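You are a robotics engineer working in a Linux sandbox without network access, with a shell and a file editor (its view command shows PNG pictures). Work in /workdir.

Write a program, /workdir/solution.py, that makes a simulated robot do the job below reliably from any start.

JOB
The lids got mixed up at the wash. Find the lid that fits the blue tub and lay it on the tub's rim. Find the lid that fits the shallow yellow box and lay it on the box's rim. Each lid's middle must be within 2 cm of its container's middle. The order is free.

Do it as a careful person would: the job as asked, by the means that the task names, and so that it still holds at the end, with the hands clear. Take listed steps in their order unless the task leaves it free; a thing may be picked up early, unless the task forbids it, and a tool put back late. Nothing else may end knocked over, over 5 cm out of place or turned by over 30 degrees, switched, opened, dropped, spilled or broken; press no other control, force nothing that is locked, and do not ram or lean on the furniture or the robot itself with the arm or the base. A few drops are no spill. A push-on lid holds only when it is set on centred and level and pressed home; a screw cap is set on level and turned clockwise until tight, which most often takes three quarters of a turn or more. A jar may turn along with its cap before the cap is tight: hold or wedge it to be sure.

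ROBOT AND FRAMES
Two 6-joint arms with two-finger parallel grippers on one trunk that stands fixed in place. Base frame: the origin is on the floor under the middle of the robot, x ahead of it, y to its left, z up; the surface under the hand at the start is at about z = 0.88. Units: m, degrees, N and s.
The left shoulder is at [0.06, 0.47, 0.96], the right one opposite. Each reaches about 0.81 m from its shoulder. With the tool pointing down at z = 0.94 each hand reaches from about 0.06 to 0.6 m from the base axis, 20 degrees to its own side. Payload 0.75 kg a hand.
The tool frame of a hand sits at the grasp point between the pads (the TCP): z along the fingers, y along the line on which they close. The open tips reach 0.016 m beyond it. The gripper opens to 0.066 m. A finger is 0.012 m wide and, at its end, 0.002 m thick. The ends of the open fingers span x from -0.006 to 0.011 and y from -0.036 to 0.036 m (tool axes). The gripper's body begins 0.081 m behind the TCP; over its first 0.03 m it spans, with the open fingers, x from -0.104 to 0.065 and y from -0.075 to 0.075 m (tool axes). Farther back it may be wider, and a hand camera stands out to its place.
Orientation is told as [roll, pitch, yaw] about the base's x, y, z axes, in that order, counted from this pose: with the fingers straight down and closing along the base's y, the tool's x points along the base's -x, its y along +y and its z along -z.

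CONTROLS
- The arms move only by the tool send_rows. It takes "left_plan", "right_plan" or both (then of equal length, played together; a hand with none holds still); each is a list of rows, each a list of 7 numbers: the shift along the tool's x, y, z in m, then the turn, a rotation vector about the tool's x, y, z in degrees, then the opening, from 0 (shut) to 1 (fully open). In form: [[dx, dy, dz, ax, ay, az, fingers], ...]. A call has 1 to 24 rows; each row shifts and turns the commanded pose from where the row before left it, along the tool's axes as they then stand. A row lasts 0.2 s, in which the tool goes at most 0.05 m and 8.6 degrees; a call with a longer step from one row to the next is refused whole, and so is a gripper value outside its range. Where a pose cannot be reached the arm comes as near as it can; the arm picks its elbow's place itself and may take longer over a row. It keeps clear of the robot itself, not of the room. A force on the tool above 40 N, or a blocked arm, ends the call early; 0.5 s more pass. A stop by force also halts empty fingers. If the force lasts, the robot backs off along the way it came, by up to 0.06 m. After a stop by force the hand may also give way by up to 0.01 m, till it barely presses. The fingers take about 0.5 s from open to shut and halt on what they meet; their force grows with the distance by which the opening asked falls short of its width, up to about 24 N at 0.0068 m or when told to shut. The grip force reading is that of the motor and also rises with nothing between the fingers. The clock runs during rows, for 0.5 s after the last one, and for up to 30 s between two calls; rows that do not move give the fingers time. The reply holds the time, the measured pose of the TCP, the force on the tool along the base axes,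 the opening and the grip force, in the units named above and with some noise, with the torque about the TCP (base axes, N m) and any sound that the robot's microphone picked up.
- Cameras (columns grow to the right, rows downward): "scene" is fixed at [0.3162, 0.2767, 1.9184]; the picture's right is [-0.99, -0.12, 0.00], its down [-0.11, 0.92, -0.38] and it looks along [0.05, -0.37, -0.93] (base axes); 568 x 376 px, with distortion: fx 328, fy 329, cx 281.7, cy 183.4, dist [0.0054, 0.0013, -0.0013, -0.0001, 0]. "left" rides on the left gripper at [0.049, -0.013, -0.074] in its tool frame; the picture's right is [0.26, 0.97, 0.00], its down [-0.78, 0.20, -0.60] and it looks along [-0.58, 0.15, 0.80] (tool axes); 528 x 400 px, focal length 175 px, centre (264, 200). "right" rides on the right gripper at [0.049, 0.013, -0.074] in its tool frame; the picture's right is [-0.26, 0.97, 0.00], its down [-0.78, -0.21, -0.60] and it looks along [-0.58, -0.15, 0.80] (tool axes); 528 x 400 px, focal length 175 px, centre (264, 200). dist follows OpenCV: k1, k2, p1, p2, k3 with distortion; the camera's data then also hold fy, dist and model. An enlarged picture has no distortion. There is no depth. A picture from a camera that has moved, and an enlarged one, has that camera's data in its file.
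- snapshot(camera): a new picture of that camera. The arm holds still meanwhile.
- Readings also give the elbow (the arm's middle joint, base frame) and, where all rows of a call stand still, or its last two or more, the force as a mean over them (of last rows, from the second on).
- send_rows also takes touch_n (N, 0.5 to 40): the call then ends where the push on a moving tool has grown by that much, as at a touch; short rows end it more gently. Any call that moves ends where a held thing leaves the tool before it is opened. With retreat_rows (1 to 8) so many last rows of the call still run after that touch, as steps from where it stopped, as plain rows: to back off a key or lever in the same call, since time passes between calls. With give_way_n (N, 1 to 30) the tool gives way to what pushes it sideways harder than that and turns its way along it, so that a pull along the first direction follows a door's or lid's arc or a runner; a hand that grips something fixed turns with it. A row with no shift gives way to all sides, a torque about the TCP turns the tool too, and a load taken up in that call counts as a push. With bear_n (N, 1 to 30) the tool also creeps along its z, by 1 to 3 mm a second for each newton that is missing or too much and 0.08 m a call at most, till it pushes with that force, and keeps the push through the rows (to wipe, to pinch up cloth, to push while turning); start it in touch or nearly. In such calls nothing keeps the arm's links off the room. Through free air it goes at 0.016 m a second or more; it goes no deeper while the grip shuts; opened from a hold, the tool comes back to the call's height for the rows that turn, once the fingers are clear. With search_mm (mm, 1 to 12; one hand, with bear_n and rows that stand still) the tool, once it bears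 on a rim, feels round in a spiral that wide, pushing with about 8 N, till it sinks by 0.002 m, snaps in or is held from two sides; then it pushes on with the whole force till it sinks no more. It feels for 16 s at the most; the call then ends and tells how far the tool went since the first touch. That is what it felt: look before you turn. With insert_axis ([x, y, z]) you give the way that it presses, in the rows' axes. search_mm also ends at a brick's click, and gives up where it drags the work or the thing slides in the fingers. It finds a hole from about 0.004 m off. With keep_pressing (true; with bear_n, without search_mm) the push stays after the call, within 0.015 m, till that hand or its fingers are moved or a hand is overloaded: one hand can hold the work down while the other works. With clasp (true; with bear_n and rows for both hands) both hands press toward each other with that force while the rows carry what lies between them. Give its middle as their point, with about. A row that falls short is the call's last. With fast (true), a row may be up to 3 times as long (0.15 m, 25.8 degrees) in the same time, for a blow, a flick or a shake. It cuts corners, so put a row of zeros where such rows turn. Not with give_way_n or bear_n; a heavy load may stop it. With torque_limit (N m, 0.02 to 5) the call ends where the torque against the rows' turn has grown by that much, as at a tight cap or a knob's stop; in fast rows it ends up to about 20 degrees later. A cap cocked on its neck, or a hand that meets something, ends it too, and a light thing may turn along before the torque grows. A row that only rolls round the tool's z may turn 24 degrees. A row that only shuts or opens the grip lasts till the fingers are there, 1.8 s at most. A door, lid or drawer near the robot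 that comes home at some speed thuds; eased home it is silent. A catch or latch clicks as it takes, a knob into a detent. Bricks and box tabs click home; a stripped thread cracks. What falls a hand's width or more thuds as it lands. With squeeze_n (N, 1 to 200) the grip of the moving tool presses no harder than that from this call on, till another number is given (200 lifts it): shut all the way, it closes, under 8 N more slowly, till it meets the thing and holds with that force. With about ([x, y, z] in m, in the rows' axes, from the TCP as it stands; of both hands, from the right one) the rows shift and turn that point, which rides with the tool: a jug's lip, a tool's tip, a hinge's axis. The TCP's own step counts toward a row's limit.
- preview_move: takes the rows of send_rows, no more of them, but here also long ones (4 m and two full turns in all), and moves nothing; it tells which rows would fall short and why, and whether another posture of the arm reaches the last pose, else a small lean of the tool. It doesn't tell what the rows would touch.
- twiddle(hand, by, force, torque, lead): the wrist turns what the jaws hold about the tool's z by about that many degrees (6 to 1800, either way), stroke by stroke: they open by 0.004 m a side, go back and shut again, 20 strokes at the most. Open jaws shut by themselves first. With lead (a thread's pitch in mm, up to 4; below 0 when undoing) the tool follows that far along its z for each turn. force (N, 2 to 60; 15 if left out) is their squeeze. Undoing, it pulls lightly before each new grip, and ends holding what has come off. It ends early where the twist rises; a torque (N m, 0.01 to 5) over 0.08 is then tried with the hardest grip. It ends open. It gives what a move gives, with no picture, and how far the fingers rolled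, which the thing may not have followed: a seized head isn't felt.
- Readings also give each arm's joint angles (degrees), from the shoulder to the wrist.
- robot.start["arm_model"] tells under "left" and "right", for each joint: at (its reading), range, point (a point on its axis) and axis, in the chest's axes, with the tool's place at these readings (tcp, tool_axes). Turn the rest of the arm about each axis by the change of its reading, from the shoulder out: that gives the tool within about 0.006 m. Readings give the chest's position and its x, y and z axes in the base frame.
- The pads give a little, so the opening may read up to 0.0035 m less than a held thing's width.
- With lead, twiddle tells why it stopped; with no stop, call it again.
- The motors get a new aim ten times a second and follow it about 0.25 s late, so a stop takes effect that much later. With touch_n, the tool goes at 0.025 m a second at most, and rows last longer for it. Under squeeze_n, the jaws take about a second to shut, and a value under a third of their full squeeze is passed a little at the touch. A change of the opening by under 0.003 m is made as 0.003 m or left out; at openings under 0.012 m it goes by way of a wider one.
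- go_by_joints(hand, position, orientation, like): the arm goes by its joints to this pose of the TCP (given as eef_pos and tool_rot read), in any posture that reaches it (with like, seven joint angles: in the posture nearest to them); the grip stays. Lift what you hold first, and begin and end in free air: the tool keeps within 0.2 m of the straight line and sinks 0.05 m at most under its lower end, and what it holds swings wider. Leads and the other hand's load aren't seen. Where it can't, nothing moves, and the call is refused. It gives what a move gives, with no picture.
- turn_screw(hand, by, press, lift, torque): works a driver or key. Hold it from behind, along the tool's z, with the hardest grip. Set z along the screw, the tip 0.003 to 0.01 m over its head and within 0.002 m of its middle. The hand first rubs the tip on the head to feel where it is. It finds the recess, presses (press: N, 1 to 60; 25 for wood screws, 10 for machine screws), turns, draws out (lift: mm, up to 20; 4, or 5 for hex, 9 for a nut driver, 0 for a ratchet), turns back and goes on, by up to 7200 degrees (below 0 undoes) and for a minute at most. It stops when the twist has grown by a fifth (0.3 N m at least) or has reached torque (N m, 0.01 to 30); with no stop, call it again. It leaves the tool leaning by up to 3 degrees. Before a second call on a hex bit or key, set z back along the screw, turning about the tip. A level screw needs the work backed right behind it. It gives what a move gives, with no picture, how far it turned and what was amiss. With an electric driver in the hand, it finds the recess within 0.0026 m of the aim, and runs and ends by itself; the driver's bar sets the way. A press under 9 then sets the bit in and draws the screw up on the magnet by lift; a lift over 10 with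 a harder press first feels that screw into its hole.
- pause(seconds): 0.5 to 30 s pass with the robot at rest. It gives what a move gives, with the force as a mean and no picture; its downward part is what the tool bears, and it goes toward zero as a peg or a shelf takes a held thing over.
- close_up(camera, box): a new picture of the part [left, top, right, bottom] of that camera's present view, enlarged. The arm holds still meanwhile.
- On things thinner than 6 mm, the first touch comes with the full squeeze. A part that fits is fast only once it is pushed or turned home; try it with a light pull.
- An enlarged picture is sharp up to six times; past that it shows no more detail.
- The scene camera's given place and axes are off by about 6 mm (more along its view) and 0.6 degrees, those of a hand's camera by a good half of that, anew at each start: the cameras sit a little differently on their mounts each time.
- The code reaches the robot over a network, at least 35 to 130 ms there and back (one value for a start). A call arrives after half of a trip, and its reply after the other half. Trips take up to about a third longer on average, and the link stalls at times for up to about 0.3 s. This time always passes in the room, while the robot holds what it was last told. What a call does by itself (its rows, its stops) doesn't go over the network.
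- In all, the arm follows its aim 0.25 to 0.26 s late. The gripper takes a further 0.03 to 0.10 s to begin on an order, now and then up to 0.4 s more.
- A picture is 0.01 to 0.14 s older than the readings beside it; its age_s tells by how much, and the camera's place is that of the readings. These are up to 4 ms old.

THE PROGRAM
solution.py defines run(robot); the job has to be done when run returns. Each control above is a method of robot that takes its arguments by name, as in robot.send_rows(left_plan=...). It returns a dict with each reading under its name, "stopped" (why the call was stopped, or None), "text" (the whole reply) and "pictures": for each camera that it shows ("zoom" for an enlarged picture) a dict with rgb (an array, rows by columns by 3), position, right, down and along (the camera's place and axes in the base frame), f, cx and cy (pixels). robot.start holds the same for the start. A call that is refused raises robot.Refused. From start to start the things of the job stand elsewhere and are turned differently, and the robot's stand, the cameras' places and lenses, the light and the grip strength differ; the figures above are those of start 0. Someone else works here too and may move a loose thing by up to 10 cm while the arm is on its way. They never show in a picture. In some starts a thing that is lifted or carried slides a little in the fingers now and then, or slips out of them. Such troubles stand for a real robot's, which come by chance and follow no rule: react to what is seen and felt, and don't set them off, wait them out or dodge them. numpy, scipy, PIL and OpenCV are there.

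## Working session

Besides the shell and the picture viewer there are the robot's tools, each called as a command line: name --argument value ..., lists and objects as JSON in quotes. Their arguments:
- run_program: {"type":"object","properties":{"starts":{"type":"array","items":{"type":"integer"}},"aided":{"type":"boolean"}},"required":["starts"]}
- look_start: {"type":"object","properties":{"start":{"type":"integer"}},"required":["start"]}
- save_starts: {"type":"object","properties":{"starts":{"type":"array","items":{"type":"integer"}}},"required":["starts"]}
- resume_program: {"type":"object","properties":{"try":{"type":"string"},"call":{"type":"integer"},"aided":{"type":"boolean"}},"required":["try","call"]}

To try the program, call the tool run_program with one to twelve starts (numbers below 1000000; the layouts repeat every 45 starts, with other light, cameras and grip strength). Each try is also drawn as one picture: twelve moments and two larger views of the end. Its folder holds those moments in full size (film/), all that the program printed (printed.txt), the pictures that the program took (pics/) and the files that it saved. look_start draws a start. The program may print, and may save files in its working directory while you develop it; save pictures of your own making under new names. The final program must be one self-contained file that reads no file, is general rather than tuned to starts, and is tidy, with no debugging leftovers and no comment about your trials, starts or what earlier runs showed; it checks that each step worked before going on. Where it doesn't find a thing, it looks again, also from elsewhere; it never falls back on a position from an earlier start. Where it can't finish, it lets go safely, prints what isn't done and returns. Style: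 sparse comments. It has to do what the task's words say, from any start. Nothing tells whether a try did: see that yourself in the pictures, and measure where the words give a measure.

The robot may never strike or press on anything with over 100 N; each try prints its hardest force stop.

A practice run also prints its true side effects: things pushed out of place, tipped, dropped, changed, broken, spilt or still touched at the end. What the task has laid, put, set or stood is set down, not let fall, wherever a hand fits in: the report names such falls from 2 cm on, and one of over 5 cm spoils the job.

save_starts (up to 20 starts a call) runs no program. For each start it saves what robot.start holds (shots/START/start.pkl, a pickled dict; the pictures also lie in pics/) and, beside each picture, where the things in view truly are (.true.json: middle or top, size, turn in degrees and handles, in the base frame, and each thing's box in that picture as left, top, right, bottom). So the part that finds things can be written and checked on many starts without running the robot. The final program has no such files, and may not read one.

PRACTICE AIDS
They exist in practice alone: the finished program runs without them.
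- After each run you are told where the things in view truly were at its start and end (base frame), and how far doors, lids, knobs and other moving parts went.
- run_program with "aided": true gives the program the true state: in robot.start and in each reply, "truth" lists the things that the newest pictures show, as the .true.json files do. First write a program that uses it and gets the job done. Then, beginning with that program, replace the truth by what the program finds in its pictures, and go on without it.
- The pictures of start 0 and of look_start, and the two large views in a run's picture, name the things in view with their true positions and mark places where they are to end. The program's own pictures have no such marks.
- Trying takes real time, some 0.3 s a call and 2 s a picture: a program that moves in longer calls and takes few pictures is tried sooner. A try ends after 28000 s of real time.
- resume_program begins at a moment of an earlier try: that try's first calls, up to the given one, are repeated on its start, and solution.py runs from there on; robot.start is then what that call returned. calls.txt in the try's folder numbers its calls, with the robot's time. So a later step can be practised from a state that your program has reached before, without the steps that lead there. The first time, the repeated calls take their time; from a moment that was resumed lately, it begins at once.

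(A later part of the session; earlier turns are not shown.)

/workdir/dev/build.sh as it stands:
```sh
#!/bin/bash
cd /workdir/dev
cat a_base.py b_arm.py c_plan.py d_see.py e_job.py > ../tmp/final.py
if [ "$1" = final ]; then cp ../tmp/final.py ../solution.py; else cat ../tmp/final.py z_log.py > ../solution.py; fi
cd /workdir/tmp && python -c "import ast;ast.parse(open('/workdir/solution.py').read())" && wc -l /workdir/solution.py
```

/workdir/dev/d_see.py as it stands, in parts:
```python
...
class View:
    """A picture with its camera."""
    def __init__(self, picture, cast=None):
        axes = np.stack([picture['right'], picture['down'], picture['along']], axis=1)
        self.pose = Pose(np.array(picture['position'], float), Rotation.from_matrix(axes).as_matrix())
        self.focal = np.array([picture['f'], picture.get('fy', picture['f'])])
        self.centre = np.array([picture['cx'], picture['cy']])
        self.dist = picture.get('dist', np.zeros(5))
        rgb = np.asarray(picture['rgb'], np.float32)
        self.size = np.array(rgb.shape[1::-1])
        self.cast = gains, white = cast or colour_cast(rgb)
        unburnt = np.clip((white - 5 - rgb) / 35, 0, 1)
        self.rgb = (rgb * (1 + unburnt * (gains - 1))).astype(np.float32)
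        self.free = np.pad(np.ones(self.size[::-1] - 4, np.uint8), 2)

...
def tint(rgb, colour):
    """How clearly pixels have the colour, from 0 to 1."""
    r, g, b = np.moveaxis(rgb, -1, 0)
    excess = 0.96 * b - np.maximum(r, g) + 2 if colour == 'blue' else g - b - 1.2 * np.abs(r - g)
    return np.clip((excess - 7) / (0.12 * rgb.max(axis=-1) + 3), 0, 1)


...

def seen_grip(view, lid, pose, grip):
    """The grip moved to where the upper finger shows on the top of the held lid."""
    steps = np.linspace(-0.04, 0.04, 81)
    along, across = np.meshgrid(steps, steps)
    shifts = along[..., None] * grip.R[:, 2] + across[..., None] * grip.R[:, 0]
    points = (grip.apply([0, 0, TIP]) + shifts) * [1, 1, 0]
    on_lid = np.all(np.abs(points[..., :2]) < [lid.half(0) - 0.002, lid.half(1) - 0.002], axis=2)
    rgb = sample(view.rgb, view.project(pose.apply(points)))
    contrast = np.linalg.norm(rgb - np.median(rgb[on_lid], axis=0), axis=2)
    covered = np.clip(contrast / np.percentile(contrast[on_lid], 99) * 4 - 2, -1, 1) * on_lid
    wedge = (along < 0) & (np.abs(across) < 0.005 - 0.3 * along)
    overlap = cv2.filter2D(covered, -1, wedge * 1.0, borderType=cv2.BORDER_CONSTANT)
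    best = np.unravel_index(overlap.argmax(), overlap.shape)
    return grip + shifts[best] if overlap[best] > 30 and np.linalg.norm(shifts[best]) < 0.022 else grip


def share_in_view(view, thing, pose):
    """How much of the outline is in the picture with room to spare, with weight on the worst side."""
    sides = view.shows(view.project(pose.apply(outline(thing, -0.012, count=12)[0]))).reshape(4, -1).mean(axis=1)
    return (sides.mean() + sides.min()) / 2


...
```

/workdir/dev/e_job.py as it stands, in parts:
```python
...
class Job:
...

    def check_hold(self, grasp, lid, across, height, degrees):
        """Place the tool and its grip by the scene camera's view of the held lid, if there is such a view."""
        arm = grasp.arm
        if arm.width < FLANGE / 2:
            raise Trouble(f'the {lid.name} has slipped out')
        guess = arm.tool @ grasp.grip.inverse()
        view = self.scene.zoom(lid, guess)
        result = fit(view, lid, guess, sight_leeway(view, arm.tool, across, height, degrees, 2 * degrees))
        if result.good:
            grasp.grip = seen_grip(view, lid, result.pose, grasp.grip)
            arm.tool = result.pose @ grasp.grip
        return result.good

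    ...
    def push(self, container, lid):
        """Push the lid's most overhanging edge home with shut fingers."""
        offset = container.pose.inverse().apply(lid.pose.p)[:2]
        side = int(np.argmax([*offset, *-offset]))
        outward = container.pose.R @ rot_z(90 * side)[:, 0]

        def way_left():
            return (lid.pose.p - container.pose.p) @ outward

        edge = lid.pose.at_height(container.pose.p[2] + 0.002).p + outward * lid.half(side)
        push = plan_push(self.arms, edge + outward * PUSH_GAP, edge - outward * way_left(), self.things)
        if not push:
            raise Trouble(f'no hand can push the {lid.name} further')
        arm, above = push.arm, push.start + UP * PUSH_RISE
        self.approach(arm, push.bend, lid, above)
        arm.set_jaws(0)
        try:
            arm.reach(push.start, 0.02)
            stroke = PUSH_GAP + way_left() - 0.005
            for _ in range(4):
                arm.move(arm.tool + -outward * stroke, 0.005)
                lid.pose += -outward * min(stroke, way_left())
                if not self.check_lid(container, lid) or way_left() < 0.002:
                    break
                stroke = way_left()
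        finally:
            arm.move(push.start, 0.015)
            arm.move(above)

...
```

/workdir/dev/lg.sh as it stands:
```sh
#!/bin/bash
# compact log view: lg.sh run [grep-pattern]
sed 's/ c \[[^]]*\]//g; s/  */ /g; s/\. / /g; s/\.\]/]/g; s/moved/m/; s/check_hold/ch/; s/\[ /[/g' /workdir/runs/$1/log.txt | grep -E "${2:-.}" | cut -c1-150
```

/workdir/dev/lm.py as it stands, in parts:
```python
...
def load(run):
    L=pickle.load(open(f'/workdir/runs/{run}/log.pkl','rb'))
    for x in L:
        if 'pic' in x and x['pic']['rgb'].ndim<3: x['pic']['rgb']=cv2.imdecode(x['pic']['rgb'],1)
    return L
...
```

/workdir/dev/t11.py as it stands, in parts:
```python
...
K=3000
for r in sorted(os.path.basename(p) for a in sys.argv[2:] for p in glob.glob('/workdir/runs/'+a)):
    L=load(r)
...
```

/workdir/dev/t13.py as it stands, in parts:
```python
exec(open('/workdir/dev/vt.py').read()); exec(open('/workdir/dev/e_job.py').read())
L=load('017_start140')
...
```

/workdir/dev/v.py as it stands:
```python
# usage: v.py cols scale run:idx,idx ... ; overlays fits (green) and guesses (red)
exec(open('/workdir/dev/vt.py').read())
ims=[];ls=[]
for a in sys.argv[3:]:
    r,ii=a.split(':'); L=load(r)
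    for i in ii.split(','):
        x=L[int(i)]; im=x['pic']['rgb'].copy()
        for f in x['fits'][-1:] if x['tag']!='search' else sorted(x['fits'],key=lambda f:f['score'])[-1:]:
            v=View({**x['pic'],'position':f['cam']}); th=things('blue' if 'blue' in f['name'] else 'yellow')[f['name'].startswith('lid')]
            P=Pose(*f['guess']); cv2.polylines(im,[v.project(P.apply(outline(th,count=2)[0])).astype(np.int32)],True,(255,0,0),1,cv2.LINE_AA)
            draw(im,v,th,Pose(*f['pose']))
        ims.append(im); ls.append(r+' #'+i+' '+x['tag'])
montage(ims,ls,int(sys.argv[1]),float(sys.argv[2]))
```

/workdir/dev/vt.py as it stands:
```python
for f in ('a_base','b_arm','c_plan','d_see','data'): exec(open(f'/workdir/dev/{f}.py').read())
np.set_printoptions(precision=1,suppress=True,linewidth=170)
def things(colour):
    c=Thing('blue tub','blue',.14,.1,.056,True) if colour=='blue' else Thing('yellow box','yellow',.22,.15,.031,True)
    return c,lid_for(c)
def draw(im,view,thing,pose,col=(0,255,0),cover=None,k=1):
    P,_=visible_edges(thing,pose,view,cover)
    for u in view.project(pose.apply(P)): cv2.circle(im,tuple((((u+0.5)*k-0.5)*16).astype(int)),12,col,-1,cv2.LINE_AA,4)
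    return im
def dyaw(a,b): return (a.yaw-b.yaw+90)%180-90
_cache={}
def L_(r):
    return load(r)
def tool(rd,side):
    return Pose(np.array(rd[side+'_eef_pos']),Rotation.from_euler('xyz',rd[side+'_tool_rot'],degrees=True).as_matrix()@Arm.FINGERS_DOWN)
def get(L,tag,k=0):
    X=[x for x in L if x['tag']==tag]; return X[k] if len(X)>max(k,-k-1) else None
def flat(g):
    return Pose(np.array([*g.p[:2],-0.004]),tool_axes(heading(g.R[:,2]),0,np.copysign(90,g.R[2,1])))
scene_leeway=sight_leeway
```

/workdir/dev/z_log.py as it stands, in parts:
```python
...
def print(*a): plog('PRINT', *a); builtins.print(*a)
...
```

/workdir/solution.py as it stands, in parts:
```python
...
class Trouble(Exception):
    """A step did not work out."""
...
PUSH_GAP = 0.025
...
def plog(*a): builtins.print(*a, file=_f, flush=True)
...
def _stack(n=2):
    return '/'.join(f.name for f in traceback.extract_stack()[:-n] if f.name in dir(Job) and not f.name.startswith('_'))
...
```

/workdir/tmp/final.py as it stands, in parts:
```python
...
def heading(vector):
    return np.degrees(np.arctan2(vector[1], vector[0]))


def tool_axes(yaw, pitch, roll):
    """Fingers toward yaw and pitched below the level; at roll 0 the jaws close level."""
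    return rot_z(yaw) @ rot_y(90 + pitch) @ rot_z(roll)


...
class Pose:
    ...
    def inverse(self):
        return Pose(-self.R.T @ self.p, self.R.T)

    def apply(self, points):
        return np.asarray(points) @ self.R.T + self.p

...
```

```bash
cd /workdir; dev/lg.sh 021_start137 | head -34; for r in 92 147 148 149 150 151 152; do echo $r $(dev/lg.sh 021_start$r "grip" | sed 's/grip//' | tr -d '\n'); dev/lg.sh 021_start$r "BAD|PRINT|REFUSED|SOUND|NOTE" | cut -c1-110; done
```

```text
NOTE attempt/withdraw None [('left hand out of reach, approached as far as the arm can', 'row 3 (row 3: joint 5 at its end (1 is at the shoulder); sho
 #13 take/approach/survey lidb s0.64 u0.72 m [5.1 -6.4 -2.2] 3.3 
 #14 take/survey lidb s0.58 u0.69 m [-9.9 -2.6 -10.3] 2.1 
 shut attempt/bring/take left w 0.0027 E [8.9 -6.7 -7.7] 4.4 t 38.6
 shut attempt/bring/take left w 0.0067 E [8.7 -9.1 -19.4] 4.4 t 43.9
 #16 aim/ch lidb s0.69 u0.81 m [25.3 16 -10.5] 5.9 
 grip [-2 4]
 #17 aim/seen_in_place blub s0.51 u0.69 m [0 0 0] 0.0 
 #18 lower/ch lidb s0.67 u0.76 m [0.4 2.8 -0.3] 1.2 
 grip [-1 1]
 #19 lower/ch lidb s0.68 u0.78 m [0.3 0.7 -0.6] 0.6 
 grip [0 0]
 #20 lower/ch lidb s0.66 u0.75 m [0 0.5 0.1] 0.3 
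 grip [0 0]
 #21 seen_in_place blub s0.38 u0.71 m [-0 0.3 0 ] 0.1 
 #22 miss/check_lid lidb s0.72 u0.80 m [-3.4 0.4 -0.9] 3.0 
 #23 miss blub s0.40 u0.77 m [0 0.3 0 ] 0.1 
 #23 miss blub s0.48 u0.57 m [-26.6 9.6 0 ] 3.1 
 #25 push/approach/survey lidb s0.76 u0.85 m [7.5 -17.3 7.6] 4.1 
 shut attempt/push left w 0.0 E [-20.7 -10.9 5.3] 4.1 t 83.9
 #26 push/check_lid lidb s0.59 u0.68 m [7 -2.7 -1.4] 1.8 
 #27 miss/check_lid lidb s0.76 u0.83 m [0.3 -0 -1.9] 1.7 
 #28 miss blub s0.58 u0.82 m [9.5 -2.4 0 ] 0.9 
 #28 miss blub s0.66 u0.78 m [5.1 -1.1 0 ] 0.1 
PRINT blue tub: no hand can push the lid of the blue tub further
 #36 take/approach/survey lidy s0.57 u0.63 m [-0.7 -17.7 1.7] 0.9 
 #37 take/survey lidy s0.64 u0.71 m [0.9 -1.1 -0.9] 0.7 
 shut attempt/bring/take right w 0.007 E [4.8 -7.2 -16.5] 1.5 t 122.3
 #39 aim/ch lidy s0.68 u0.82 m [4 21.2 6.9] 2.8 
 grip [1 -3]
 #40 aim/seen_in_place yely s0.76 u0.82 m [-0 0 0] 0.0 
 #41 lower/ch lidy s0.72 u0.83 m [-0 -1.1 -0.2] 0.9 
 grip [0 0]
 #42 lower/ch lidy s0.71 u0.82 m [-0.1 -0.1 -0.6] 0.7 
92 [-2 6] [-1 1] [0 0] [0 0] [4 -5] [-0 -1] [1 -0] [-1 0]
NOTE attempt/withdraw None [('left hand out of reach, approached as far as the arm can', 'row 2 (row 2: joint 
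147 [-1 9] [1 -1] [-2 1] [0 0] [-0 -1] [-0 -1] [0 1] [0 0]
NOTE attempt/withdraw None [('left hand out of reach, approached as far as the arm can', 'row 2 (row 2: joint 
148 [3 4] [1 -2] [0 0] [0 0] [6 1] [1 -2] [0 0] [0 0]
149 [-7 8] [8 -4] [0 0] [0 0] [-3 -1] [1 0] [0 0] [0 0]
 #24 miss blub s0.35 u0.42 BAD m [2.2 0.1 0 ] 0.0 
150 [-3 0] [0 0] [-1 1] [0 0] [1 -5] [-1 0] [1 -0] [0 0]
NOTE attempt/withdraw None [('left hand out of reach, approached as far as the arm can', 'row 2 (row 2: joint 
151 [6 -4] [0 0] [0 0] [0 0] [3 3] [0 -2] [0 0] [1 -0]
NOTE attempt/withdraw None [('left hand out of reach, approached as far as the arm can', 'row 2 (row 2: joint 
 #29 miss blub s0.00 u0.00 BAD m [0 0 0] 0.0 
 #29 miss blub s0.00 u0.00 BAD m [0 0 0] 0.0 
 #54 unfinished/miss blub s0.00 u0.00 BAD m [0 0 0] 0.0 
 #54 unfinished/miss blub s0.00 u0.00 BAD m [0 0 0] 0.0 
152 [0 5] [1 -1] [-1 1] [0 0] [6 -3] [-0 1] [-0 1] [0 0]
```

```bash
cd /workdir; dev/lg.sh 021_start149 | head -16; python dev/v.py 2 1.0 021_start149:16,18
```

```text
 #13 take/approach/survey lidb s0.62 u0.73 m [-12.8 23.9 -6.2] 3.1 
 #14 take/survey lidb s0.63 u0.69 m [1.3 3.3 5.7] 1.0 
 shut attempt/bring/take left w 0.0069 E [18.5 0.6 2 ] 3.4 t 37.5
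 #16 aim/ch lidb s0.69 u0.78 m [22.8 3.2 -6.2] 3.6 
 grip [-7 8]
 #17 aim/seen_in_place blub s0.45 u0.66 m [-0.1 0 0 ] 0.1 
 #18 aim/survey blub s0.53 u0.64 m [-12.5 1.4 -5.5] 1.2 
 #19 lower/ch lidb s0.63 u0.71 m [-3.8 -2.3 -0.1] 1.5 
 grip [8 -4]
 #20 lower/ch lidb s0.65 u0.73 m [-1.4 -0.7 0.3] 0.5 
 grip [0 0]
 #21 lower/ch lidb s0.68 u0.76 m [-0.6 -0.3 -0.1] 0.5 
 grip [0 0]
 #22 seen_in_place blub s0.33 u0.47 m [0.1 -0.1 0 ] 0.0 
 #23 miss/check_lid lidb s0.70 u0.77 m [3 4.1 -0.8] 1.8 
 #24 miss blub s0.38 u0.47 m [2.5 0 0 ] 0.5 
```

View /workdir/tmp/a.png

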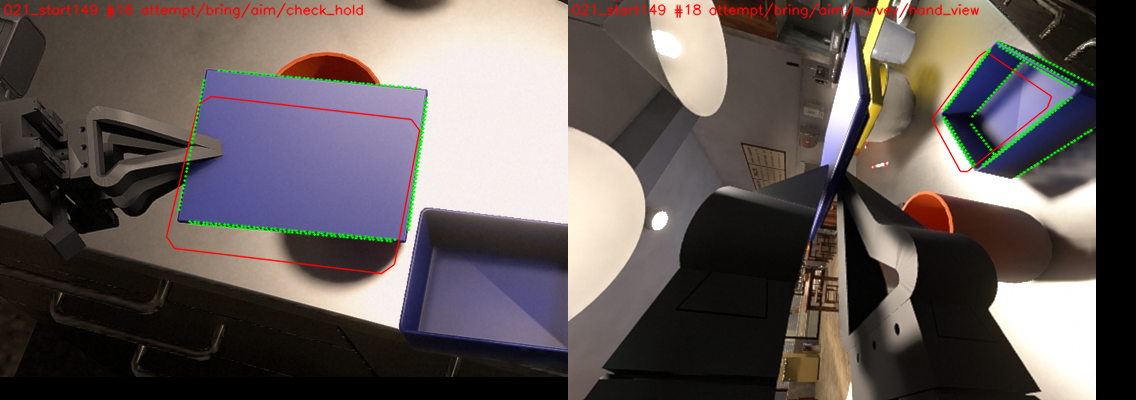

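```bash
cd /workdir; cat > dev/t14.py <<'E'
exec(open('/workdir/dev/vt.py').read())
import inspect
src=open('/workdir/dev/d_see.py').read(); src=src[src.index('def seen_grip'):src.index('def share_in_view')]
C='contrast = np.linalg.norm(rgb - np.median(rgb[on_lid], axis=0), axis=2)'
V={'old':src,
 'tint':src.replace(C,C+' * (1 - 0.8 * tint(rgb, lid.colour))'),
 'tint3':src.replace(C,C+' * (1 - 0.8 * tint(rgb, lid.colour))').replace('* 4 - 2','* 6 - 2'),
 'tint95':src.replace(C,C+' * (1 - 0.8 * tint(rgb, lid.colour))').replace('* 4 - 2','* 5 - 2').replace('99)','98)'),
 'chroma':src.replace(C,'hue = np.log(rgb + 20); hue -= 0.75 * hue.mean(axis=2, keepdims=True); contrast = np.linalg.norm(hue - np.median(hue[on_lid], axis=0), axis=2)')}
F={}
for k,s in V.items(): g=dict(globals()); exec(s,g); F[k]=g['seen_grip']
E={k:[] for k in F}
for r in sorted(os.path.basename(p) for a in sys.argv[1:] for p in glob.glob('/workdir/runs/'+a)):
    L=load(r)
    for col in ('blue','yellow'):
        X=[(i,x) for i,x in enumerate(L) if x['tag'].endswith('check_hold') and x['fits'] and col in x['fits'][0]['name']]
        if len(X)!=4: continue
        lid=things(col)[1]; res={k:[] for k in F}; g=None
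        for i,x in X:
            f=x['fits'][0]; v=View({**x['pic'],'position':f['cam']},f['cast']); G=Pose(*f['guess']); P=Pose(*f['pose']); tcp=f['leeway'][0]
            if g is None:
                side=min(('left','right'),key=lambda s:np.linalg.norm(np.array(x['rd'][s+'_eef_pos'])-tcp))
                h=round(heading(G.R.T@tool(x['rd'],side).R[:,2])/5)*5; g=Pose(G.inverse().apply(tcp),tool_axes(h,0,90))
            for k in F: res[k].append(((F[k](v,lid,P,g).p-g.p)@g.R*1000)[[2,0]])
        m=np.median(np.concatenate(list(res.values())),axis=0)
        for k in F:
            e=np.array(res[k])-m; E[k]+=list(e)
            for (i,x),d in zip(X,e):
                if abs(d[0])>3.5 or abs(d[1])>5: print(k,r,i,col,d)
for k in F: e=np.array(E[k]); print(k,len(e),e.mean(0),np.round(e.std(0),2).tolist(),abs(e).max(0))
E
python dev/t14.py '016*' '017*' '021*'
```

```text
tint 017_start141 40 yellow [-5. -0.]
tint 017_start145 40 yellow [-4. -1.]
tint 021_start148 40 yellow [-4.  1.]
chroma 021_start148 40 yellow [-5.  4.]
chroma 021_start151 40 yellow [-1.  6.]
old 204 [ 0.9 -0. ] [0.67, 1.09] [2. 5.]
tint 204 [-0.4 -0.1] [0.73, 0.51] [5.  1.5]
tint3 204 [-0.1 -0.1] [0.5, 0.44] [2.  1.5]
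tint95 204 [-0.2 -0.1] [0.48, 0.45] [2.  1.5]
chroma 204 [0.6 0.2] [0.7, 0.87] [5. 6.]
```

```bash
cd /workdir; python - <<'E'
p='/workdir/dev/d_see.py'; s=open(p).read()
C='contrast = np.linalg.norm(rgb - np.median(rgb[on_lid], axis=0), axis=2)'
s=s.replace(C,C+' * (1 - 0.8 * tint(rgb, lid.colour))').replace('99) * 4 - 2','99) * 6 - 2')
open(p,'w').write(s)
p='/workdir/dev/e_job.py'; s=open(p).read()
s=s.replace("stroke = PUSH_GAP + way_left() - 0.005","stroke = PUSH_GAP + way_left() - 0.01")
open(p,'w').write(s)
E
cat > dev/y_fault.py <<'E'

# ---- fault injection ----
import hashlib
_key=round(float(0))
MODE={}
def _once(k):
    if MODE.get(k,0)>0: MODE[k]-=1; plog('FAULT',k); return True
_aim=Job.aim
def aim(self,grasp,container,lid):
    _aim(self,grasp,container,lid)
    if _once('aim'+lid.colour): raise Trouble('injected at aim')
Job.aim=aim
_lower=Job.lower
def lower(self,grasp,lid,pose):
    _lower(self,grasp,lid,pose)
    if _once('low'+lid.colour): raise Trouble('injected after lowering')
Job.lower=lower
_sight=sightings
def sightings(view,thing,count=3):
    return [] if MODE.get('blind') and count==3 else _sight(view,thing,count)
_search=Job.search
def search(self,container,lid,thorough):
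    _search(self,container,lid,thorough)
    for t in (container,lid):
        if 'bring' not in _stack(1) and self.pairs[0][0].pose and _stack(1).count('search')==1 and t.name in MODE.get('shift',{}) and (t.colour=='blue' or self.laid):
            t.pose=t.pose+np.array(MODE['shift'].pop(t.name)); plog('FAULT shift',t.name)
Job.search=search
_cl=Job.check_lid
def check_lid(self,container,lid):
    return False if MODE.get('nolid') and 'miss' in _stack(1) else _cl(self,container,lid)
Job.check_lid=check_lid
_run3=run
def run(robot):
    y=[x for x in robot.start['truth'] if x['name']=='blue tub'][0]['yaw']
    MODE.update(min(MODES,key=lambda m:abs(m[0]-y))[1]); plog('MODE',MODE)
    _run3(robot)
MODES=[(-160,dict(aimblue=1,aimyellow=1)),(87,dict(lowblue=1,lowyellow=1)),(-74,dict(blind=1)),(110,dict(nolid=1)),
       (129,dict(shift={'blue tub':[.05,-.04,0],'yellow box':[-.03,.05,0]})),(173,dict(shift={'lid of the blue tub':[-.04,.06,0],'lid of the yellow box':[.02,.03,0]}))]
E
dev/build.sh; cat dev/y_fault.py >> solution.py
```

```text
1171 /workdir/solution.py
```

run_program --starts '[180,181,183,184,187,189]' --aided true

```text
start 180: the program ran to its end; ended at 326 s after 228 calls; force stops 0; side effects: none; picture: runs/022_start180/film.png
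truly, at the start (base frame, m): blue tub lid middle [0.42, 0.27, 1.009], turned -180.0 degrees; blue tub middle [0.395, 0.11, 0.908], turned -160.0 degrees; yellow food box lid middle [0.48, -0.4, 1.009], turned 90.0 degrees; yellow food box middle [0.56, -0.17, 1.006], turned 180.0 degrees; sugar pot middle [0.42, 0.27, 0.942], turned 90.0 degrees; mixing bowl middle [0.56, -0.17, 0.935], turned 90.0 degrees; measuring cup middle [0.48, -0.4, 0.943], turned 90.0 degrees; calculator equals key middle [0.62, 0.137, 0.899], slid to -0.0 (shut 0.0, open 0.002); calculator divide key middle [0.625, 0.16, 0.899], slid to -0.0 (shut 0.0, open 0.002); calculator zero key middle [0.63, 0.184, 0.899], slid to -0.0 (shut 0.0, open 0.002); mug middle [0.617, 0.266, 0.936], turned -85.0 degrees; calculator plus key middle [0.643, 0.132, 0.899], slid to -0.0 (shut 0.0, open 0.002); calculator clear key middle [0.635, 0.207, 0.899], slid to -0.0 (shut 0.0, open 0.002); calculator three key middle [0.648, 0.156, 0.899], slid to -0.0 (shut 0.0, open 0.002)
truly, at the end (base frame, m): blue tub lid middle [0.396, 0.11, 0.936], turned -160.0 degrees; blue tub middle [0.395, 0.11, 0.908], turned -160.0 degrees; yellow food box lid middle [0.481, -0.397, 1.009], turned 91.0 degrees; yellow food box middle [0.56, -0.17, 1.006], turned 180.0 degrees; sugar pot lid middle [0.453, -0.6, 0.915], turned 90.0 degrees; measuring cup middle [0.48, -0.4, 0.943], turned 90.0 degrees
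truly, parts that move: calculator equals key slides from 0 (shut) to 2 (open) mm: -0 at the start, -0 to -0 on the way, -0 at the end; calculator divide key slides from 0 (shut) to 2 (open) mm: -0 at the start, -0 to -0 on the way, -0 at the end; calculator zero key slides from 0 (shut) to 2 (open) mm: -0 at the start, -0 to -0 on the way, -0 at the end; calculator plus key slides from 0 (shut) to 2 (open) mm: -0 at the start, -0 to -0 on the way, -0 at the end; calculator clear key slides from 0 (shut) to 2 (open) mm: -0 at the start, -0 to -0 on the way, -0 at the end; calculator three key slides from 0 (shut) to 2 (open) mm: -0 at the start, -0 to -0 on the way, -0 at the end; calculator one key slides from 0 (shut) to 2 (open) mm: -0 at the start, -0 to -0 on the way, -0 at the end; calculator two key slides from 0 (shut) to 2 (open) mm: -0 at the start, -0 to -0 on the way, -0 at the end
blue tub: injected at aim
yellow box: injected at aim
yellow box: no hand can take the lid of the yellow box to the rim
yellow box: no hand can take the lid of the yellow box to the rim
yellow box: no hand can take the lid of the yellow box to the rim
Not done: the lid does not lie centred on the yellow box.

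start 181: the program ran to its end; ended at 347 s after 273 calls; force stops 0; side effects: none; picture: runs/022_start181/film.png
truly, at the start (base frame, m): blue tub lid middle [0.42, 0.22, 1.009], turned -180.0 degrees; blue tub middle [0.37, -0.01, 0.908], turned 87.0 degrees; yellow food box lid middle [0.48, -0.45, 1.009], turned 90.0 degrees; yellow food box middle [0.56, -0.22, 1.006], turned 180.0 degrees; sugar pot middle [0.42, 0.22, 0.942], turned 90.0 degrees; measuring cup middle [0.48, -0.45, 0.943], turned 90.0 degrees; mixing bowl middle [0.56, -0.22, 0.935], turned 90.0 degrees; calculator equals key middle [0.62, 0.087, 0.899], slid to -0.0 (shut 0.0, open 0.002); calculator divide key middle [0.625, 0.11, 0.899], slid to -0.0 (shut 0.0, open 0.002); mug middle [0.617, 0.216, 0.936], turned -85.0 degrees; calculator zero key middle [0.63, 0.134, 0.899], slid to -0.0 (shut 0.0, open 0.002); calculator plus key middle [0.643, 0.082, 0.899], slid to -0.0 (shut 0.0, open 0.002); calculator clear key middle [0.635, 0.157, 0.899], slid to -0.0 (shut 0.0, open 0.002); calculator three key middle [0.648, 0.106, 0.899], slid to -0.0 (shut 0.0, open 0.002); sugar pot lid middle [0.398, -0.65, 0.915], turned 90.0 degrees; calculator two key middle [0.653, 0.129, 0.899], slid to -0.0 (shut 0.0, open 0.002)
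truly, at the end (base frame, m): blue tub lid middle [0.37, -0.012, 0.936], turned -93.0 degrees; blue tub middle [0.37, -0.01, 0.908], turned 87.0 degrees; yellow food box lid middle [0.56, -0.267, 1.024], turned 0.0 degrees; yellow food box middle [0.56, -0.22, 1.006], turned -180.0 degrees; sugar pot lid middle [0.398, -0.65, 0.915], turned 90.0 degrees; measuring cup middle [0.48, -0.45, 0.943], turned 90.0 degrees
truly, parts that move: calculator equals key slides from 0 (shut) to 2 (open) mm: -0 at the start, -0 to -0 on the way, -0 at the end; calculator divide key slides from 0 (shut) to 2 (open) mm: -0 at the start, -0 to -0 on the way, -0 at the end; calculator zero key slides from 0 (shut) to 2 (open) mm: -0 at the start, -0 to -0 on the way, -0 at the end; calculator plus key slides from 0 (shut) to 2 (open) mm: -0 at the start, -0 to -0 on the way, -0 at the end; calculator clear key slides from 0 (shut) to 2 (open) mm: -0 at the start, -0 to -0 on the way, -0 at the end; calculator three key slides from 0 (shut) to 2 (open) mm: -0 at the start, -0 to -0 on the way, -0 at the end; calculator two key slides from 0 (shut) to 2 (open) mm: -0 at the start, -0 to -0 on the way, -0 at the end; calculator one key slides from 0 (shut) to 2 (open) mm: -0 at the start, -0 to -0 on the way, -0 at the end
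blue tub: injected after lowering
yellow box: injected after lowering

start 183: the program ran to its end; ended at 181 s after 130 calls; force stops 0; side effects: none; picture: runs/022_start183/film.png
truly, at the start (base frame, m): blue tub lid middle [0.42, 0.22, 1.009], turned -180.0 degrees; blue tub middle [0.375, -0.017, 0.908], turned -74.0 degrees; yellow food box lid middle [0.48, -0.45, 1.009], turned 90.0 degrees; yellow food box middle [0.56, -0.22, 1.006], turned 180.0 degrees; sugar pot middle [0.42, 0.22, 0.942], turned 90.0 degrees; mixing bowl middle [0.56, -0.22, 0.935], turned 90.0 degrees; measuring cup middle [0.48, -0.45, 0.943], turned 90.0 degrees; mug middle [0.617, 0.216, 0.936], turned -85.0 degrees; top counter drawer middle [0.543, 0.449, 0.744], slid to 0.0 (shut 0.0, open 0.46)
truly, at the end (base frame, m): blue tub lid middle [0.42, 0.22, 1.009], turned -180.0 degrees; blue tub middle [0.375, -0.017, 0.908], turned -74.0 degrees; yellow food box lid middle [0.56, -0.216, 1.022], turned -180.0 degrees; yellow food box middle [0.56, -0.22, 1.006], turned 180.0 degrees; sugar pot lid middle [0.42, -0.69, 0.915], turned 90.0 degrees; measuring cup middle [0.48, -0.45, 0.943], turned 90.0 degrees
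truly, parts that move: top counter drawer slides from 0 (shut) to 460 (open) mm: 0 at the start, 0 to 0 on the way, 0 at the end; calculator divide key slides from 0 (shut) to 2 (open) mm: -0 at the start, -0 to -0 on the way, -0 at the end; calculator zero key slides from 0 (shut) to 2 (open) mm: -0 at the start, -0 to -0 on the way, -0 at the end; calculator equals key slides from 0 (shut) to 2 (open) mm: -0 at the start, -0 to -0 on the way, -0 at the end; order book cover turns from 0 (shut) to 170 (open) degrees: -0 at the start, -0 to -0 on the way, -0 at the end; calculator plus key slides from 0 (shut) to 2 (open) mm: -0 at the start, -0 to -0 on the way, -0 at the end; calculator minus key slides from 0 (shut) to 2 (open) mm: -0 at the start, -0 to -0 on the way, -0 at the end; calculator times key slides from 0 (shut) to 2 (open) mm: -0 at the start, -0 to -0 on the way, -0 at the end
blue tub: the blue tub and its lid are not both in sight
yellow box: the yellow box and its lid are not both in sight
blue tub: no hand can take the lid of the blue tub to the rim
blue tub: no hand can take the lid of the blue tub to the rim
blue tub: no hand can take the lid of the blue tub to the rim
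Not done: the lid does not lie centred on the blue tub.

start 184: the program ran to its end; ended at 168 s after 148 calls; force stops 0; side effects: none; picture: runs/022_start184/film.png
truly, at the start (base frame, m): blue tub lid middle [0.42, 0.17, 1.009], turned -180.0 degrees; blue tub middle [0.351, -0.001, 0.908], turned 110.0 degrees; yellow food box lid middle [0.48, -0.5, 1.009], turned 90.0 degrees; yellow food box middle [0.56, -0.27, 1.006], turned 180.0 degrees; mixing bowl middle [0.56, -0.27, 0.935], turned 90.0 degrees; sugar pot middle [0.42, 0.17, 0.942], turned 90.0 degrees
truly, at the end (base frame, m): blue tub lid middle [0.351, -0.001, 0.936], turned 110.0 degrees; blue tub middle [0.351, -0.001, 0.908], turned 110.0 degrees; yellow food box lid middle [0.56, -0.267, 1.022], turned -179.0 degrees; yellow food box middle [0.56, -0.27, 1.006], turned -180.0 degrees; measuring cup middle [0.48, -0.5, 0.943], turned 90.0 degrees; sugar pot lid middle [0.42, -0.741, 0.915], turned 90.0 degrees
truly, parts that move: calculator clear key slides from 0 (shut) to 2 (open) mm: -0 at the start, -0 to -0 on the way, -0 at the end; calculator zero key slides from 0 (shut) to 2 (open) mm: -0 at the start, -0 to -0 on the way, -0 at the end; calculator divide key slides from 0 (shut) to 2 (open) mm: -0 at the start, -0 to -0 on the way, -0 at the end; calculator equals key slides from 0 (shut) to 2 (open) mm: -0 at the start, -0 to -0 on the way, -0 at the end; calculator two key slides from 0 (shut) to 2 (open) mm: -0 at the start, -0 to -0 on the way, -0 at the end; calculator one key slides from 0 (shut) to 2 (open) mm: -0 at the start, -0 to -0 on the way, -0 at the end; calculator three key slides from 0 (shut) to 2 (open) mm: -0 at the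 start, -0 to -0 on the way, -0 at the end; calculator plus key slides from 0 (shut) to 2 (open) mm: -0 at the start, -0 to -0 on the way, -0 at the end

start 187: the program ran to its end; ended at 221 s after 199 calls; force stops 0; side effects: none; picture: runs/022_start187/film.png
truly, at the start (base frame, m): blue tub lid middle [0.42, 0.17, 1.009], turned -180.0 degrees; blue tub middle [0.431, -0.044, 0.908], turned 129.0 degrees; yellow food box lid middle [0.48, -0.5, 1.009], turned 90.0 degrees; yellow food box middle [0.56, -0.27, 1.006], turned -180.0 degrees; mixing bowl middle [0.56, -0.27, 0.935], turned 90.0 degrees; measuring cup middle [0.48, -0.5, 0.943], turned 90.0 degrees; sugar pot middle [0.42, 0.17, 0.942], turned 90.0 degrees
truly, at the end (base frame, m): blue tub lid middle [0.431, -0.04, 0.936], turned 131.0 degrees; blue tub middle [0.431, -0.044, 0.908], turned 129.0 degrees; yellow food box lid middle [0.56, -0.269, 1.022], turned -179.0 degrees; yellow food box middle [0.56, -0.27, 1.006], turned -180.0 degrees; sugar pot lid middle [0.42, -0.633, 0.915], turned 90.0 degrees; measuring cup middle [0.48, -0.5, 0.943], turned 90.0 degrees
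truly, parts that move: calculator zero key slides from 0 (shut) to 2 (open) mm: -0 at the start, -0 to -0 on the way, -0 at the end; calculator divide key slides from 0 (shut) to 2 (open) mm: -0 at the start, -0 to -0 on the way, -0 at the end; calculator equals key slides from 0 (shut) to 2 (open) mm: -0 at the start, -0 to -0 on the way, -0 at the end; calculator two key slides from 0 (shut) to 2 (open) mm: -0 at the start, -0 to -0 on the way, -0 at the end; calculator three key slides from 0 (shut) to 2 (open) mm: -0 at the start, -0 to -0 on the way, -0 at the end; calculator one key slides from 0 (shut) to 2 (open) mm: -0 at the start, -0 to -0 on the way, -0 at the end; calculator plus key slides from 0 (shut) to 2 (open) mm: -0 at the start, -0 to -0 on the way, -0 at the end; calculator five key slides from 0 (shut) to 2 (open) mm: -0 at the start, -0 to -0 on the way, -0 at the end
blue tub: the blue tub is not where it was seen

start 189: the program ran to its end; ended at 233 s after 192 calls; force stops 0; side effects: none; picture: runs/022_start189/film.png
truly, at the start (base frame, m): blue tub lid middle [0.42, 0.27, 1.009], turned -180.0 degrees; blue tub middle [0.406, 0.038, 0.908], turned 173.0 degrees; yellow food box lid middle [0.48, -0.4, 1.009], turned 90.0 degrees; yellow food box middle [0.56, -0.17, 1.006], turned 180.0 degrees; sugar pot middle [0.42, 0.27, 0.942], turned 90.0 degrees; mixing bowl middle [0.56, -0.17, 0.935], turned 90.0 degrees; measuring cup middle [0.48, -0.4, 0.943], turned 90.0 degrees; calculator equals key middle [0.62, 0.137, 0.899], slid to -0.0 (shut 0.0, open 0.002); sugar pot lid middle [0.42, -0.537, 0.915], turned 90.0 degrees
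truly, at the end (base frame, m): blue tub lid middle [0.409, 0.04, 0.936], turned 174.0 degrees; blue tub middle [0.407, 0.038, 0.908], turned 173.0 degrees; yellow food box lid middle [0.56, -0.17, 1.022], turned -180.0 degrees; yellow food box middle [0.56, -0.17, 1.006], turned 180.0 degrees; sugar pot lid middle [0.42, -0.537, 0.915], turned 90.0 degrees; measuring cup middle [0.48, -0.4, 0.943], turned 90.0 degrees
truly, parts that move: calculator equals key slides from 0 (shut) to 2 (open) mm: -0 at the start, -0 to -0 on the way, -0 at the end; top counter drawer slides from 0 (shut) to 460 (open) mm: 0 at the start, 0 to 0 on the way, 0 at the end; order book cover turns from 0 (shut) to 170 (open) degrees: -0 at the start, -0 to -0 on the way, -0 at the end; calculator plus key slides from 0 (shut) to 2 (open) mm: -0 at the start, -0 to -0 on the way, -0 at the end; calculator minus key slides from 0 (shut) to 2 (open) mm: -0 at the start, -0 to -0 on the way, -0 at the end; calculator divide key slides from 0 (shut) to 2 (open) mm: -0 at the start, -0 to -0 on the way, -0 at the end; calculator times key slides from 0 (shut) to 2 (open) mm: -0 at the start, -0 to -0 on the way, -0 at the end; calculator three key slides from 0 (shut) to 2 (open) mm: -0 at the start, -0 to -0 on the way, -0 at the end
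blue tub: the pinch does not catch the lid of the blue tub
```

```bash
cd /workdir; cat > dev/t15.py <<'E'
exec(open('/workdir/dev/vt.py').read())
L=load(sys.argv[1]); a,b=map(int,sys.argv[2:4])
for i,x in list(enumerate(L))[a:b]:
    if 'search' in x['tag'] and x['fits']:
        print(i,x['tag'].split('/')[-1],' | '.join('%s s%.2f u%.2f %s y%d'%(f['name'][:3],f['score'],f['support'],(f['pose'][0]*1000).round().astype(int),Pose(*f['pose']).yaw) for f in x['fits'] if f['score']>0.17 and f['support']>0.42))
E
dev/lg.sh 022_start181 | grep -v grip | tail -42; python dev/t15.py 022_start181 50 200
```

```text
 #58 aim/aim/seen_in_place blub s0.52 u0.66 m [0.1 -0.1 0 ] 0.2 err [-4 -8 0] 
 #59 aim/aim/survey blub s0.50 u0.59 m [-9.5 -3 -9 ] 1.8 err [-9 -16 2] 
 #60 lower/lower/ch lidb s0.65 u0.75 m [1 0.5 -2.6] 2.3 err [-3 -5 -5] rel [-3 18 59] y0 t11
 #61 lower/lower/ch lidb s0.67 u0.76 m [-0.2 0.2 -0.7] 0.6 err [-3 -5 -7] rel [-4 21 41] y0 t9
 #62 lower/lower/ch lidb s0.67 u0.76 m [0 0.2 -0.3] 0.3 err [-3 -5 -7] rel [-2 20 26] y0 t8
 #63 seen_in_place blub s0.46 u0.80 m [-0.2 0.3 0 ] 0.3 err [-4 -8 0] 
 #64 miss/check_lid/check_lid lidb s0.68 u0.77 m [-2.2 -0.3 -2.4] 3.3 err [-3 -6 -3] rel [-2 22 7] y0 t3
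 #65 miss blub s0.44 u0.83 m [-0.1 0.3 0 ] 0.3 err [-4 -8 0] rel [-2 22 7] y0 t3
 #65 miss blub s0.43 u0.82 m [-0.1 0.3 0 ] 0.3 err [-4 -8 0] rel [-2 22 7] y0 t3
 #67 push/approach/survey lidb s0.82 u0.90 m [-7.4 21.2 1 ] 4.1 err [-11 15 -2] 
 shut attempt/push right w 0.0 E [-1.8 14.9 2.2] 4.1 t 225.8
 #68 push/check_lid/check_lid lidb s0.57 u0.66 m [-8.7 -0.6 -1.8] 3.8 err [-4 -7 -2] rel [-2 9 6] y1 t3
 #69 push/check_lid/check_lid lidb s0.61 u0.68 m [0.4 -0.6 -1.5] 2.0 err [-4 -8 1] rel [-2 -0 4] y0 t0
 #70 miss/check_lid/check_lid lidb s0.69 u0.77 m [0.3 0.1 -1.9] 2.1 err [-3 -8 0] rel [-2 -0 4] y0 t0
 #71 miss blub s0.64 u0.73 m [1.2 0.3 0 ] 0.1 err [-3 -8 0] rel [-2 -0 4] y0 t0
 #71 miss blub s0.65 u0.74 m [1.3 0.3 0 ] 0.2 err [-3 -8 0] rel [-2 -0 4] y0 t0
 #83 take/approach/survey lidy s0.69 u0.87 m [-23.4 12.5 -1.6] 4.0 err [-27 4 -3] 
 #84 take/survey lidy s0.57 u0.74 m [2.1 5.7 4 ] 0.9 err [-19 9 2] 
 shut attempt/bring/take right w 0.007 E [19.3 5.4 -7.9] 3.8 t 297.5
 #86 aim/aim/ch lidy s0.55 u0.79 m [23 8.2 -6.6] 3.4 err [-2 -6 -6] rel [41 -9 99] y3 t2
 #87 aim/aim/seen_in_place yely s0.33 u0.48 m [-0.1 0.1 0 ] 0.0 err [-3 -54 -3] 
 #88 lower/lower/ch lidy s0.62 u0.78 m [0.1 -0.3 0.3] 0.4 err [-2 -7 -4] rel [48 -32 52] y0 t3
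 #89 lower/lower/ch lidy s0.57 u0.70 m [-0.8 -0.8 -0.4] 0.4 err [-2 -6 -5] rel [49 -30 29] y0 t3
 #90 lower/lower/ch lidy s0.61 u0.74 m [-0.5 -0.2 -0.3] 0.2 err [-2 -7 -5] rel [47 -31 14] y0 t3
 #91 seen_in_place yely s0.53 u0.66 m [-0.1 -0.2 0 ] 0.1 err [-3 -54 -3] 
 #92 miss/check_lid/check_lid lidy s0.75 u0.85 m [-1.5 -1.2 1.1] 0.7 err [-2 -8 -5] rel [47 -32 8] y0 t0
 #93 miss yely s0.55 u0.67 m [-0 -0.6 0 ] 0.0 err [-3 -54 -3] rel [47 -32 8] y0 t0
 #93 miss yely s0.63 u0.75 m [-0 45.6 0 ] 0.1 err [-3 -8 -3] rel [47 -32 8] y0 t0
 #95 push/approach/survey lidy s0.57 u0.70 m [9.4 14.3 9.2] 4.1 err [7 6 4] 
 shut attempt/push right w 0.0 E [9.6 -11.1 4 ] 4.1 t 330.8
 #96 push/check_lid/check_lid lidy s0.43 u0.74 m [-5.4 -0.3 1.6] 0.9 err [-2 -8 -4] rel [47 -6 8] y0 t0
 #97 push/check_lid/check_lid lidy s0.45 u0.76 m [-0.2 0.1 0.7] 0.6 err [-3 -8 -3] rel [47 0 6] y0 t1
 #98 miss/check_lid/check_lid lidy s0.77 u0.87 m [0.5 0.1 0.7] 0.5 err [-3 -8 -3] rel [47 0 6] y0 t1
 #99 miss yely s0.57 u0.68 m [5.4 0 0 ] 0.4 err [3 -54 -3] rel [47 0 6] y0 t1
 #99 miss yely s0.63 u0.68 m [5.5 0 0 ] 0.5 err [3 -54 -3] rel [47 0 6] y0 t1
 #100 unfinished/miss/check_lid/check_lid lidb s0.69 u0.76 m [-0 0 -1.9] 2.1 err [-3 -8 0] rel [-2 -0 4] y0 t0
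 #101 unfinished/miss blub s0.62 u0.71 m [1.2 0.3 0 ] 0.2 err [-3 -7 0] rel [-2 -0 4] y0 t0
 #101 unfinished/miss blub s0.67 u0.75 m [1.3 0.3 0 ] 0.2 err [-3 -7 0] rel [-2 -0 4] y0 t0
 #102 unfinished/miss/check_lid/check_lid lidy s0.77 u0.87 m [0 0.1 0.6] 0.4 err [-3 -8 -3] rel [47 0 6] y0 t1
 #103 unfinished/miss yely s0.57 u0.68 m [5.4 0 0 ] 0.5 err [3 -54 -3] rel [47 0 6] y0 t1
 #103 unfinished/miss yely s0.63 u0.68 m [5.5 0 0 ] 0.4 err [3 -54 -3] rel [47 0 6] y0 t1
END 346.2 rel [-2 -0 4] y0 t0 | rel [47 0 6] y0 t1
50 hand_view blu s0.51 u0.58 [380  -1 937] y90 | blu s0.28 u0.47 [ 327  -62 1036] y179 | lid s0.61 u0.67 [387  12 916] y90 | lid s0.47 u0.67 [334  -7 914] y179 | blu s0.45 u0.59 [380  -1 936] y90 | lid s0.55 u0.69 [348  15 860] y0 | lid s0.54 u0.73 [353  12 916] y90
51 search blu s0.55 u0.70 [366 -17 932] y87
52 search lid s0.74 u0.80 [ 414  218 1001] y-1
73 spots yel s0.67 u0.74 [ 556 -228 1020] y90 | yel s0.28 u0.45 [ 514 -263 1040] y179 | lid s0.58 u0.68 [ 594 -224  861] y89 | lid s0.35 u0.61 [ 599 -258  999] y-179
74 spots lid s0.75 u0.87 [ 476 -457 1012] y0 | lid s0.40 u0.58 [ 448 -438  939] y89
75 spots yel s0.33 u0.47 [ 557 -273 1017] y89 | yel s0.35 u0.46 [ 589 -263  841] y179 | lid s0.44 u0.54 [ 587 -274  892] y89 | lid s0.39 u0.60 [ 636 -258  831] y-179
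76 hand_view yel s0.36 u0.53 [ 619 -294  935] y90 | yel s0.29 u0.47 [ 661 -336  889] y-178 | lid s0.42 u0.58 [ 715 -497  814] y90 | lid s0.35 u0.51 [ 714 -385  862] y-179 | yel s0.31 u0.49 [ 466 -306  943] y88 | yel s0.36 u0.51 [ 525 -546  819] y-178
77 hand_view yel s0.70 u0.77 [ 663 -310  927] y90 | yel s0.52 u0.75 [ 606 -252  948] y-179 | lid s0.68 u0.82 [ 711 -407  852] y91 | lid s0.48 u0.58 [ 691 -332  887] y178 | yel s0.47 u0.65 [ 570 -219  977] y0 | yel s0.53 u0.77 [ 623 -271  961] y90 | lid s0.46 u0.68 [ 577 -267  940] y0 | lid s0.54 u0.76 [ 611 -301  941] y89
78 hand_view yel s0.65 u0.74 [ 693 -216  917] y3 | yel s0.55 u0.69 [ 612 -197  971] y94 | lid s0.68 u0.76 [ 789 -182  808] y3 | lid s0.64 u0.77 [ 630 -188  955] y94 | lid s0.40 u0.49 [ 557 -519  874] y2 | lid s0.40 u0.58 [ 508 -470  904] y93
79 hand_view yel s0.51 u0.58 [ 577 -203 1036] y92 | yel s0.35 u0.57 [ 682 -121  929] y-176 | lid s0.58 u0.68 [ 624 -210  972] y92 | lid s0.39 u0.55 [ 695 -154  920] y-177 | yel s0.46 u0.56 [ 684 -119  926] y3 | yel s0.40 u0.58 [ 610 -182  984] y93 | lid s0.42 u0.54 [761 -95 829] y3 | lid s0.41 u0.63 [ 621 -127  970] y93
80 search yel s0.18 u0.45 [ 557 -274 1018] y89
81 search lid s0.75 u0.87 [ 475 -457 1012] y0
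```

```bash
cd /workdir; dev/lg.sh 022_start189 "survey|shut|PRINT|FAULT|BAD" | head -16; echo; dev/lg.sh 022_start187 | grep -v grip | head -12;  dev/lg.sh 022_start187 "yel|lidy|FAULT" | head -10; python - <<'E'
import json,glob
miss={}
for p in sorted(glob.glob('/workdir/shots/*/pics/*scene.true.json')):
    d=json.load(open(p)); d=d if isinstance(d,list) else d.get('things',d)
    n={x['name'] for x in d}
    for k in ('blue tub','blue tub lid','yellow food box','yellow food box lid'):
        if k not in n: print(p.split('/')[3],k)
E
```

```text
FAULT shift lid of the blue tub
 #13 take/approach/survey lidb s0.22 u0.57 m [-29.4 24.9 -25.4] 3.3 err [-75 95 -11] 
 #14 take/survey lidb s0.01 u0.07 BAD m [0.6 -1.5 0.7] 0.2 err [-66 92 -11] 
 shut attempt/bring/take left w 0.0 E [21.4 -26.9 11.4] 3.3 t 36.7
 shut attempt/bring/take left w 0.0 E [21.4 -25 -0.5] 3.3 t 42.8
 shut attempt/bring/take left w 0.0 E [21.3 -23.2 -12.3] 3.3 t 50.6
PRINT blue tub: the pinch does not catch the lid of the blue tub
 #22 take/approach/survey lidy s0.54 u0.65 m [-3.2 -16.4 -15.1] 2.4 err [-8 -10 -8] 
 #23 take/survey lidy s0.65 u0.73 m [0.9 1.5 1.2] 0.8 err [-5 -12 -2] 
 shut attempt/bring/take right w 0.007 E [1.3 6.1 -17.7] 2.2 t 86.4
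 #34 push/approach/survey lidy s0.63 u0.83 m [1.2 -11 -15.4] 4.4 err [-4 -3 -7] 
 shut attempt/push right w 0.0 E [-7.8 -11.4 -12.7] 4.4 t 117.2
 #52 take/approach/survey lidb s0.62 u0.74 m [12.7 -18.4 -1.7] 3.5 err [8 -8 13] 
 #53 take/survey lidb s0.59 u0.65 m [-5.7 -7.5 -6.7] 1.6 err [2 -16 8] 
 shut attempt/bring/take left w 0.007 E [-23 -7.4 -3.2] 3.8 t 184.4
 #57 aim/aim/survey blub s0.58 u0.70 m [-0.1 -1 6.9] 0.7 err [4 -13 7] 

MODE {'shift': {'blue tub': [0.05, -0.04, 0], 'yellow box': [-0.03, 0.05, 0]}}
FAULT shift blue tub
 #13 take/approach/survey lidb s0.68 u0.80 m [3.1 -30.9 6.1] 2.8 err [-4 -18 14] 
 #14 take/survey lidb s0.56 u0.64 m [-4.3 -7.5 -10.5] 1.6 err [-10 -22 -3] 
 shut attempt/bring/take left w 0.007 E [27.6 13.7 8.6] 3.9 t 33.8
 #16 aim/aim/ch lidb s0.78 u0.91 m [-16.2 6.6 11.3] 2.3 err [-9 11 17] rel [106 -5 193] y0 t3
 #17 aim/aim/seen_in_place blub s0.00 u0.00 BAD m [0 0 0] 0.0 err [43 -28 0] 
 #18 aim/aim/survey blub s0.56 u0.72 m [-50.6 53.5 12.8] 1.2 err [-27 -7 -13] 
 #19 lower/lower/ch lidb s0.71 u0.82 m [-3.4 4.3 -0.3] 0.4 err [-7 12 11] rel [180 -128 123] y51 t6
 #20 lower/lower/ch lidb s0.71 u0.82 m [0.1 0.6 0.3] 0.3 err [-7 12 10] rel [174 -130 100] y51 t6
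 #21 lower/lower/ch lidb s0.71 u0.82 m [0.1 -0 0.3] 0.2 err [-7 13 10] rel [175 -127 86] y51 t5
PRINT blue tub: the blue tub is not where it was seen
MODE {'shift': {'blue tub': [0.05, -0.04, 0], 'yellow box': [-0.03, 0.05, 0]}}
FAULT shift blue tub
 #29 take/approach/survey lidy s0.55 u0.61 m [-4.6 -12.6 -9.3] 3.5 err [-14 -5 -5] 
 #30 take/survey lidy s0.42 u0.65 m [1.7 -0.9 2.5] 0.6 err [-9 -11 3] 
 #32 aim/aim/ch lidy s0.65 u0.80 m [1.7 28.7 -4.4] 4.7 err [-7 8 6] rel [10 -49 101] y-1 t4
 #33 aim/aim/seen_in_place yely s0.74 u0.81 m [0.1 0.2 0 ] 0.0 err [-9 10 7] 
 #34 lower/lower/ch lidy s0.68 u0.79 m [-0.3 2.1 -0.9] 1.0 err [-8 10 8] rel [-4 -28 49] y0 t3
 #35 lower/lower/ch lidy s0.71 u0.80 m [0.3 0.4 0.5] 0.3 err [-9 10 9] rel [0 -25 25] y0 t2
 #36 lower/lower/ch lidy s0.67 u0.75 m [-0.7 0.4 1.4] 0.8 err [-9 10 11] rel [0 -25 10] y-0 t2
 #37 seen_in_place yely s0.66 u0.72 m [0 -0.2 0 ] 0.1 err [-9 9 7] 
```

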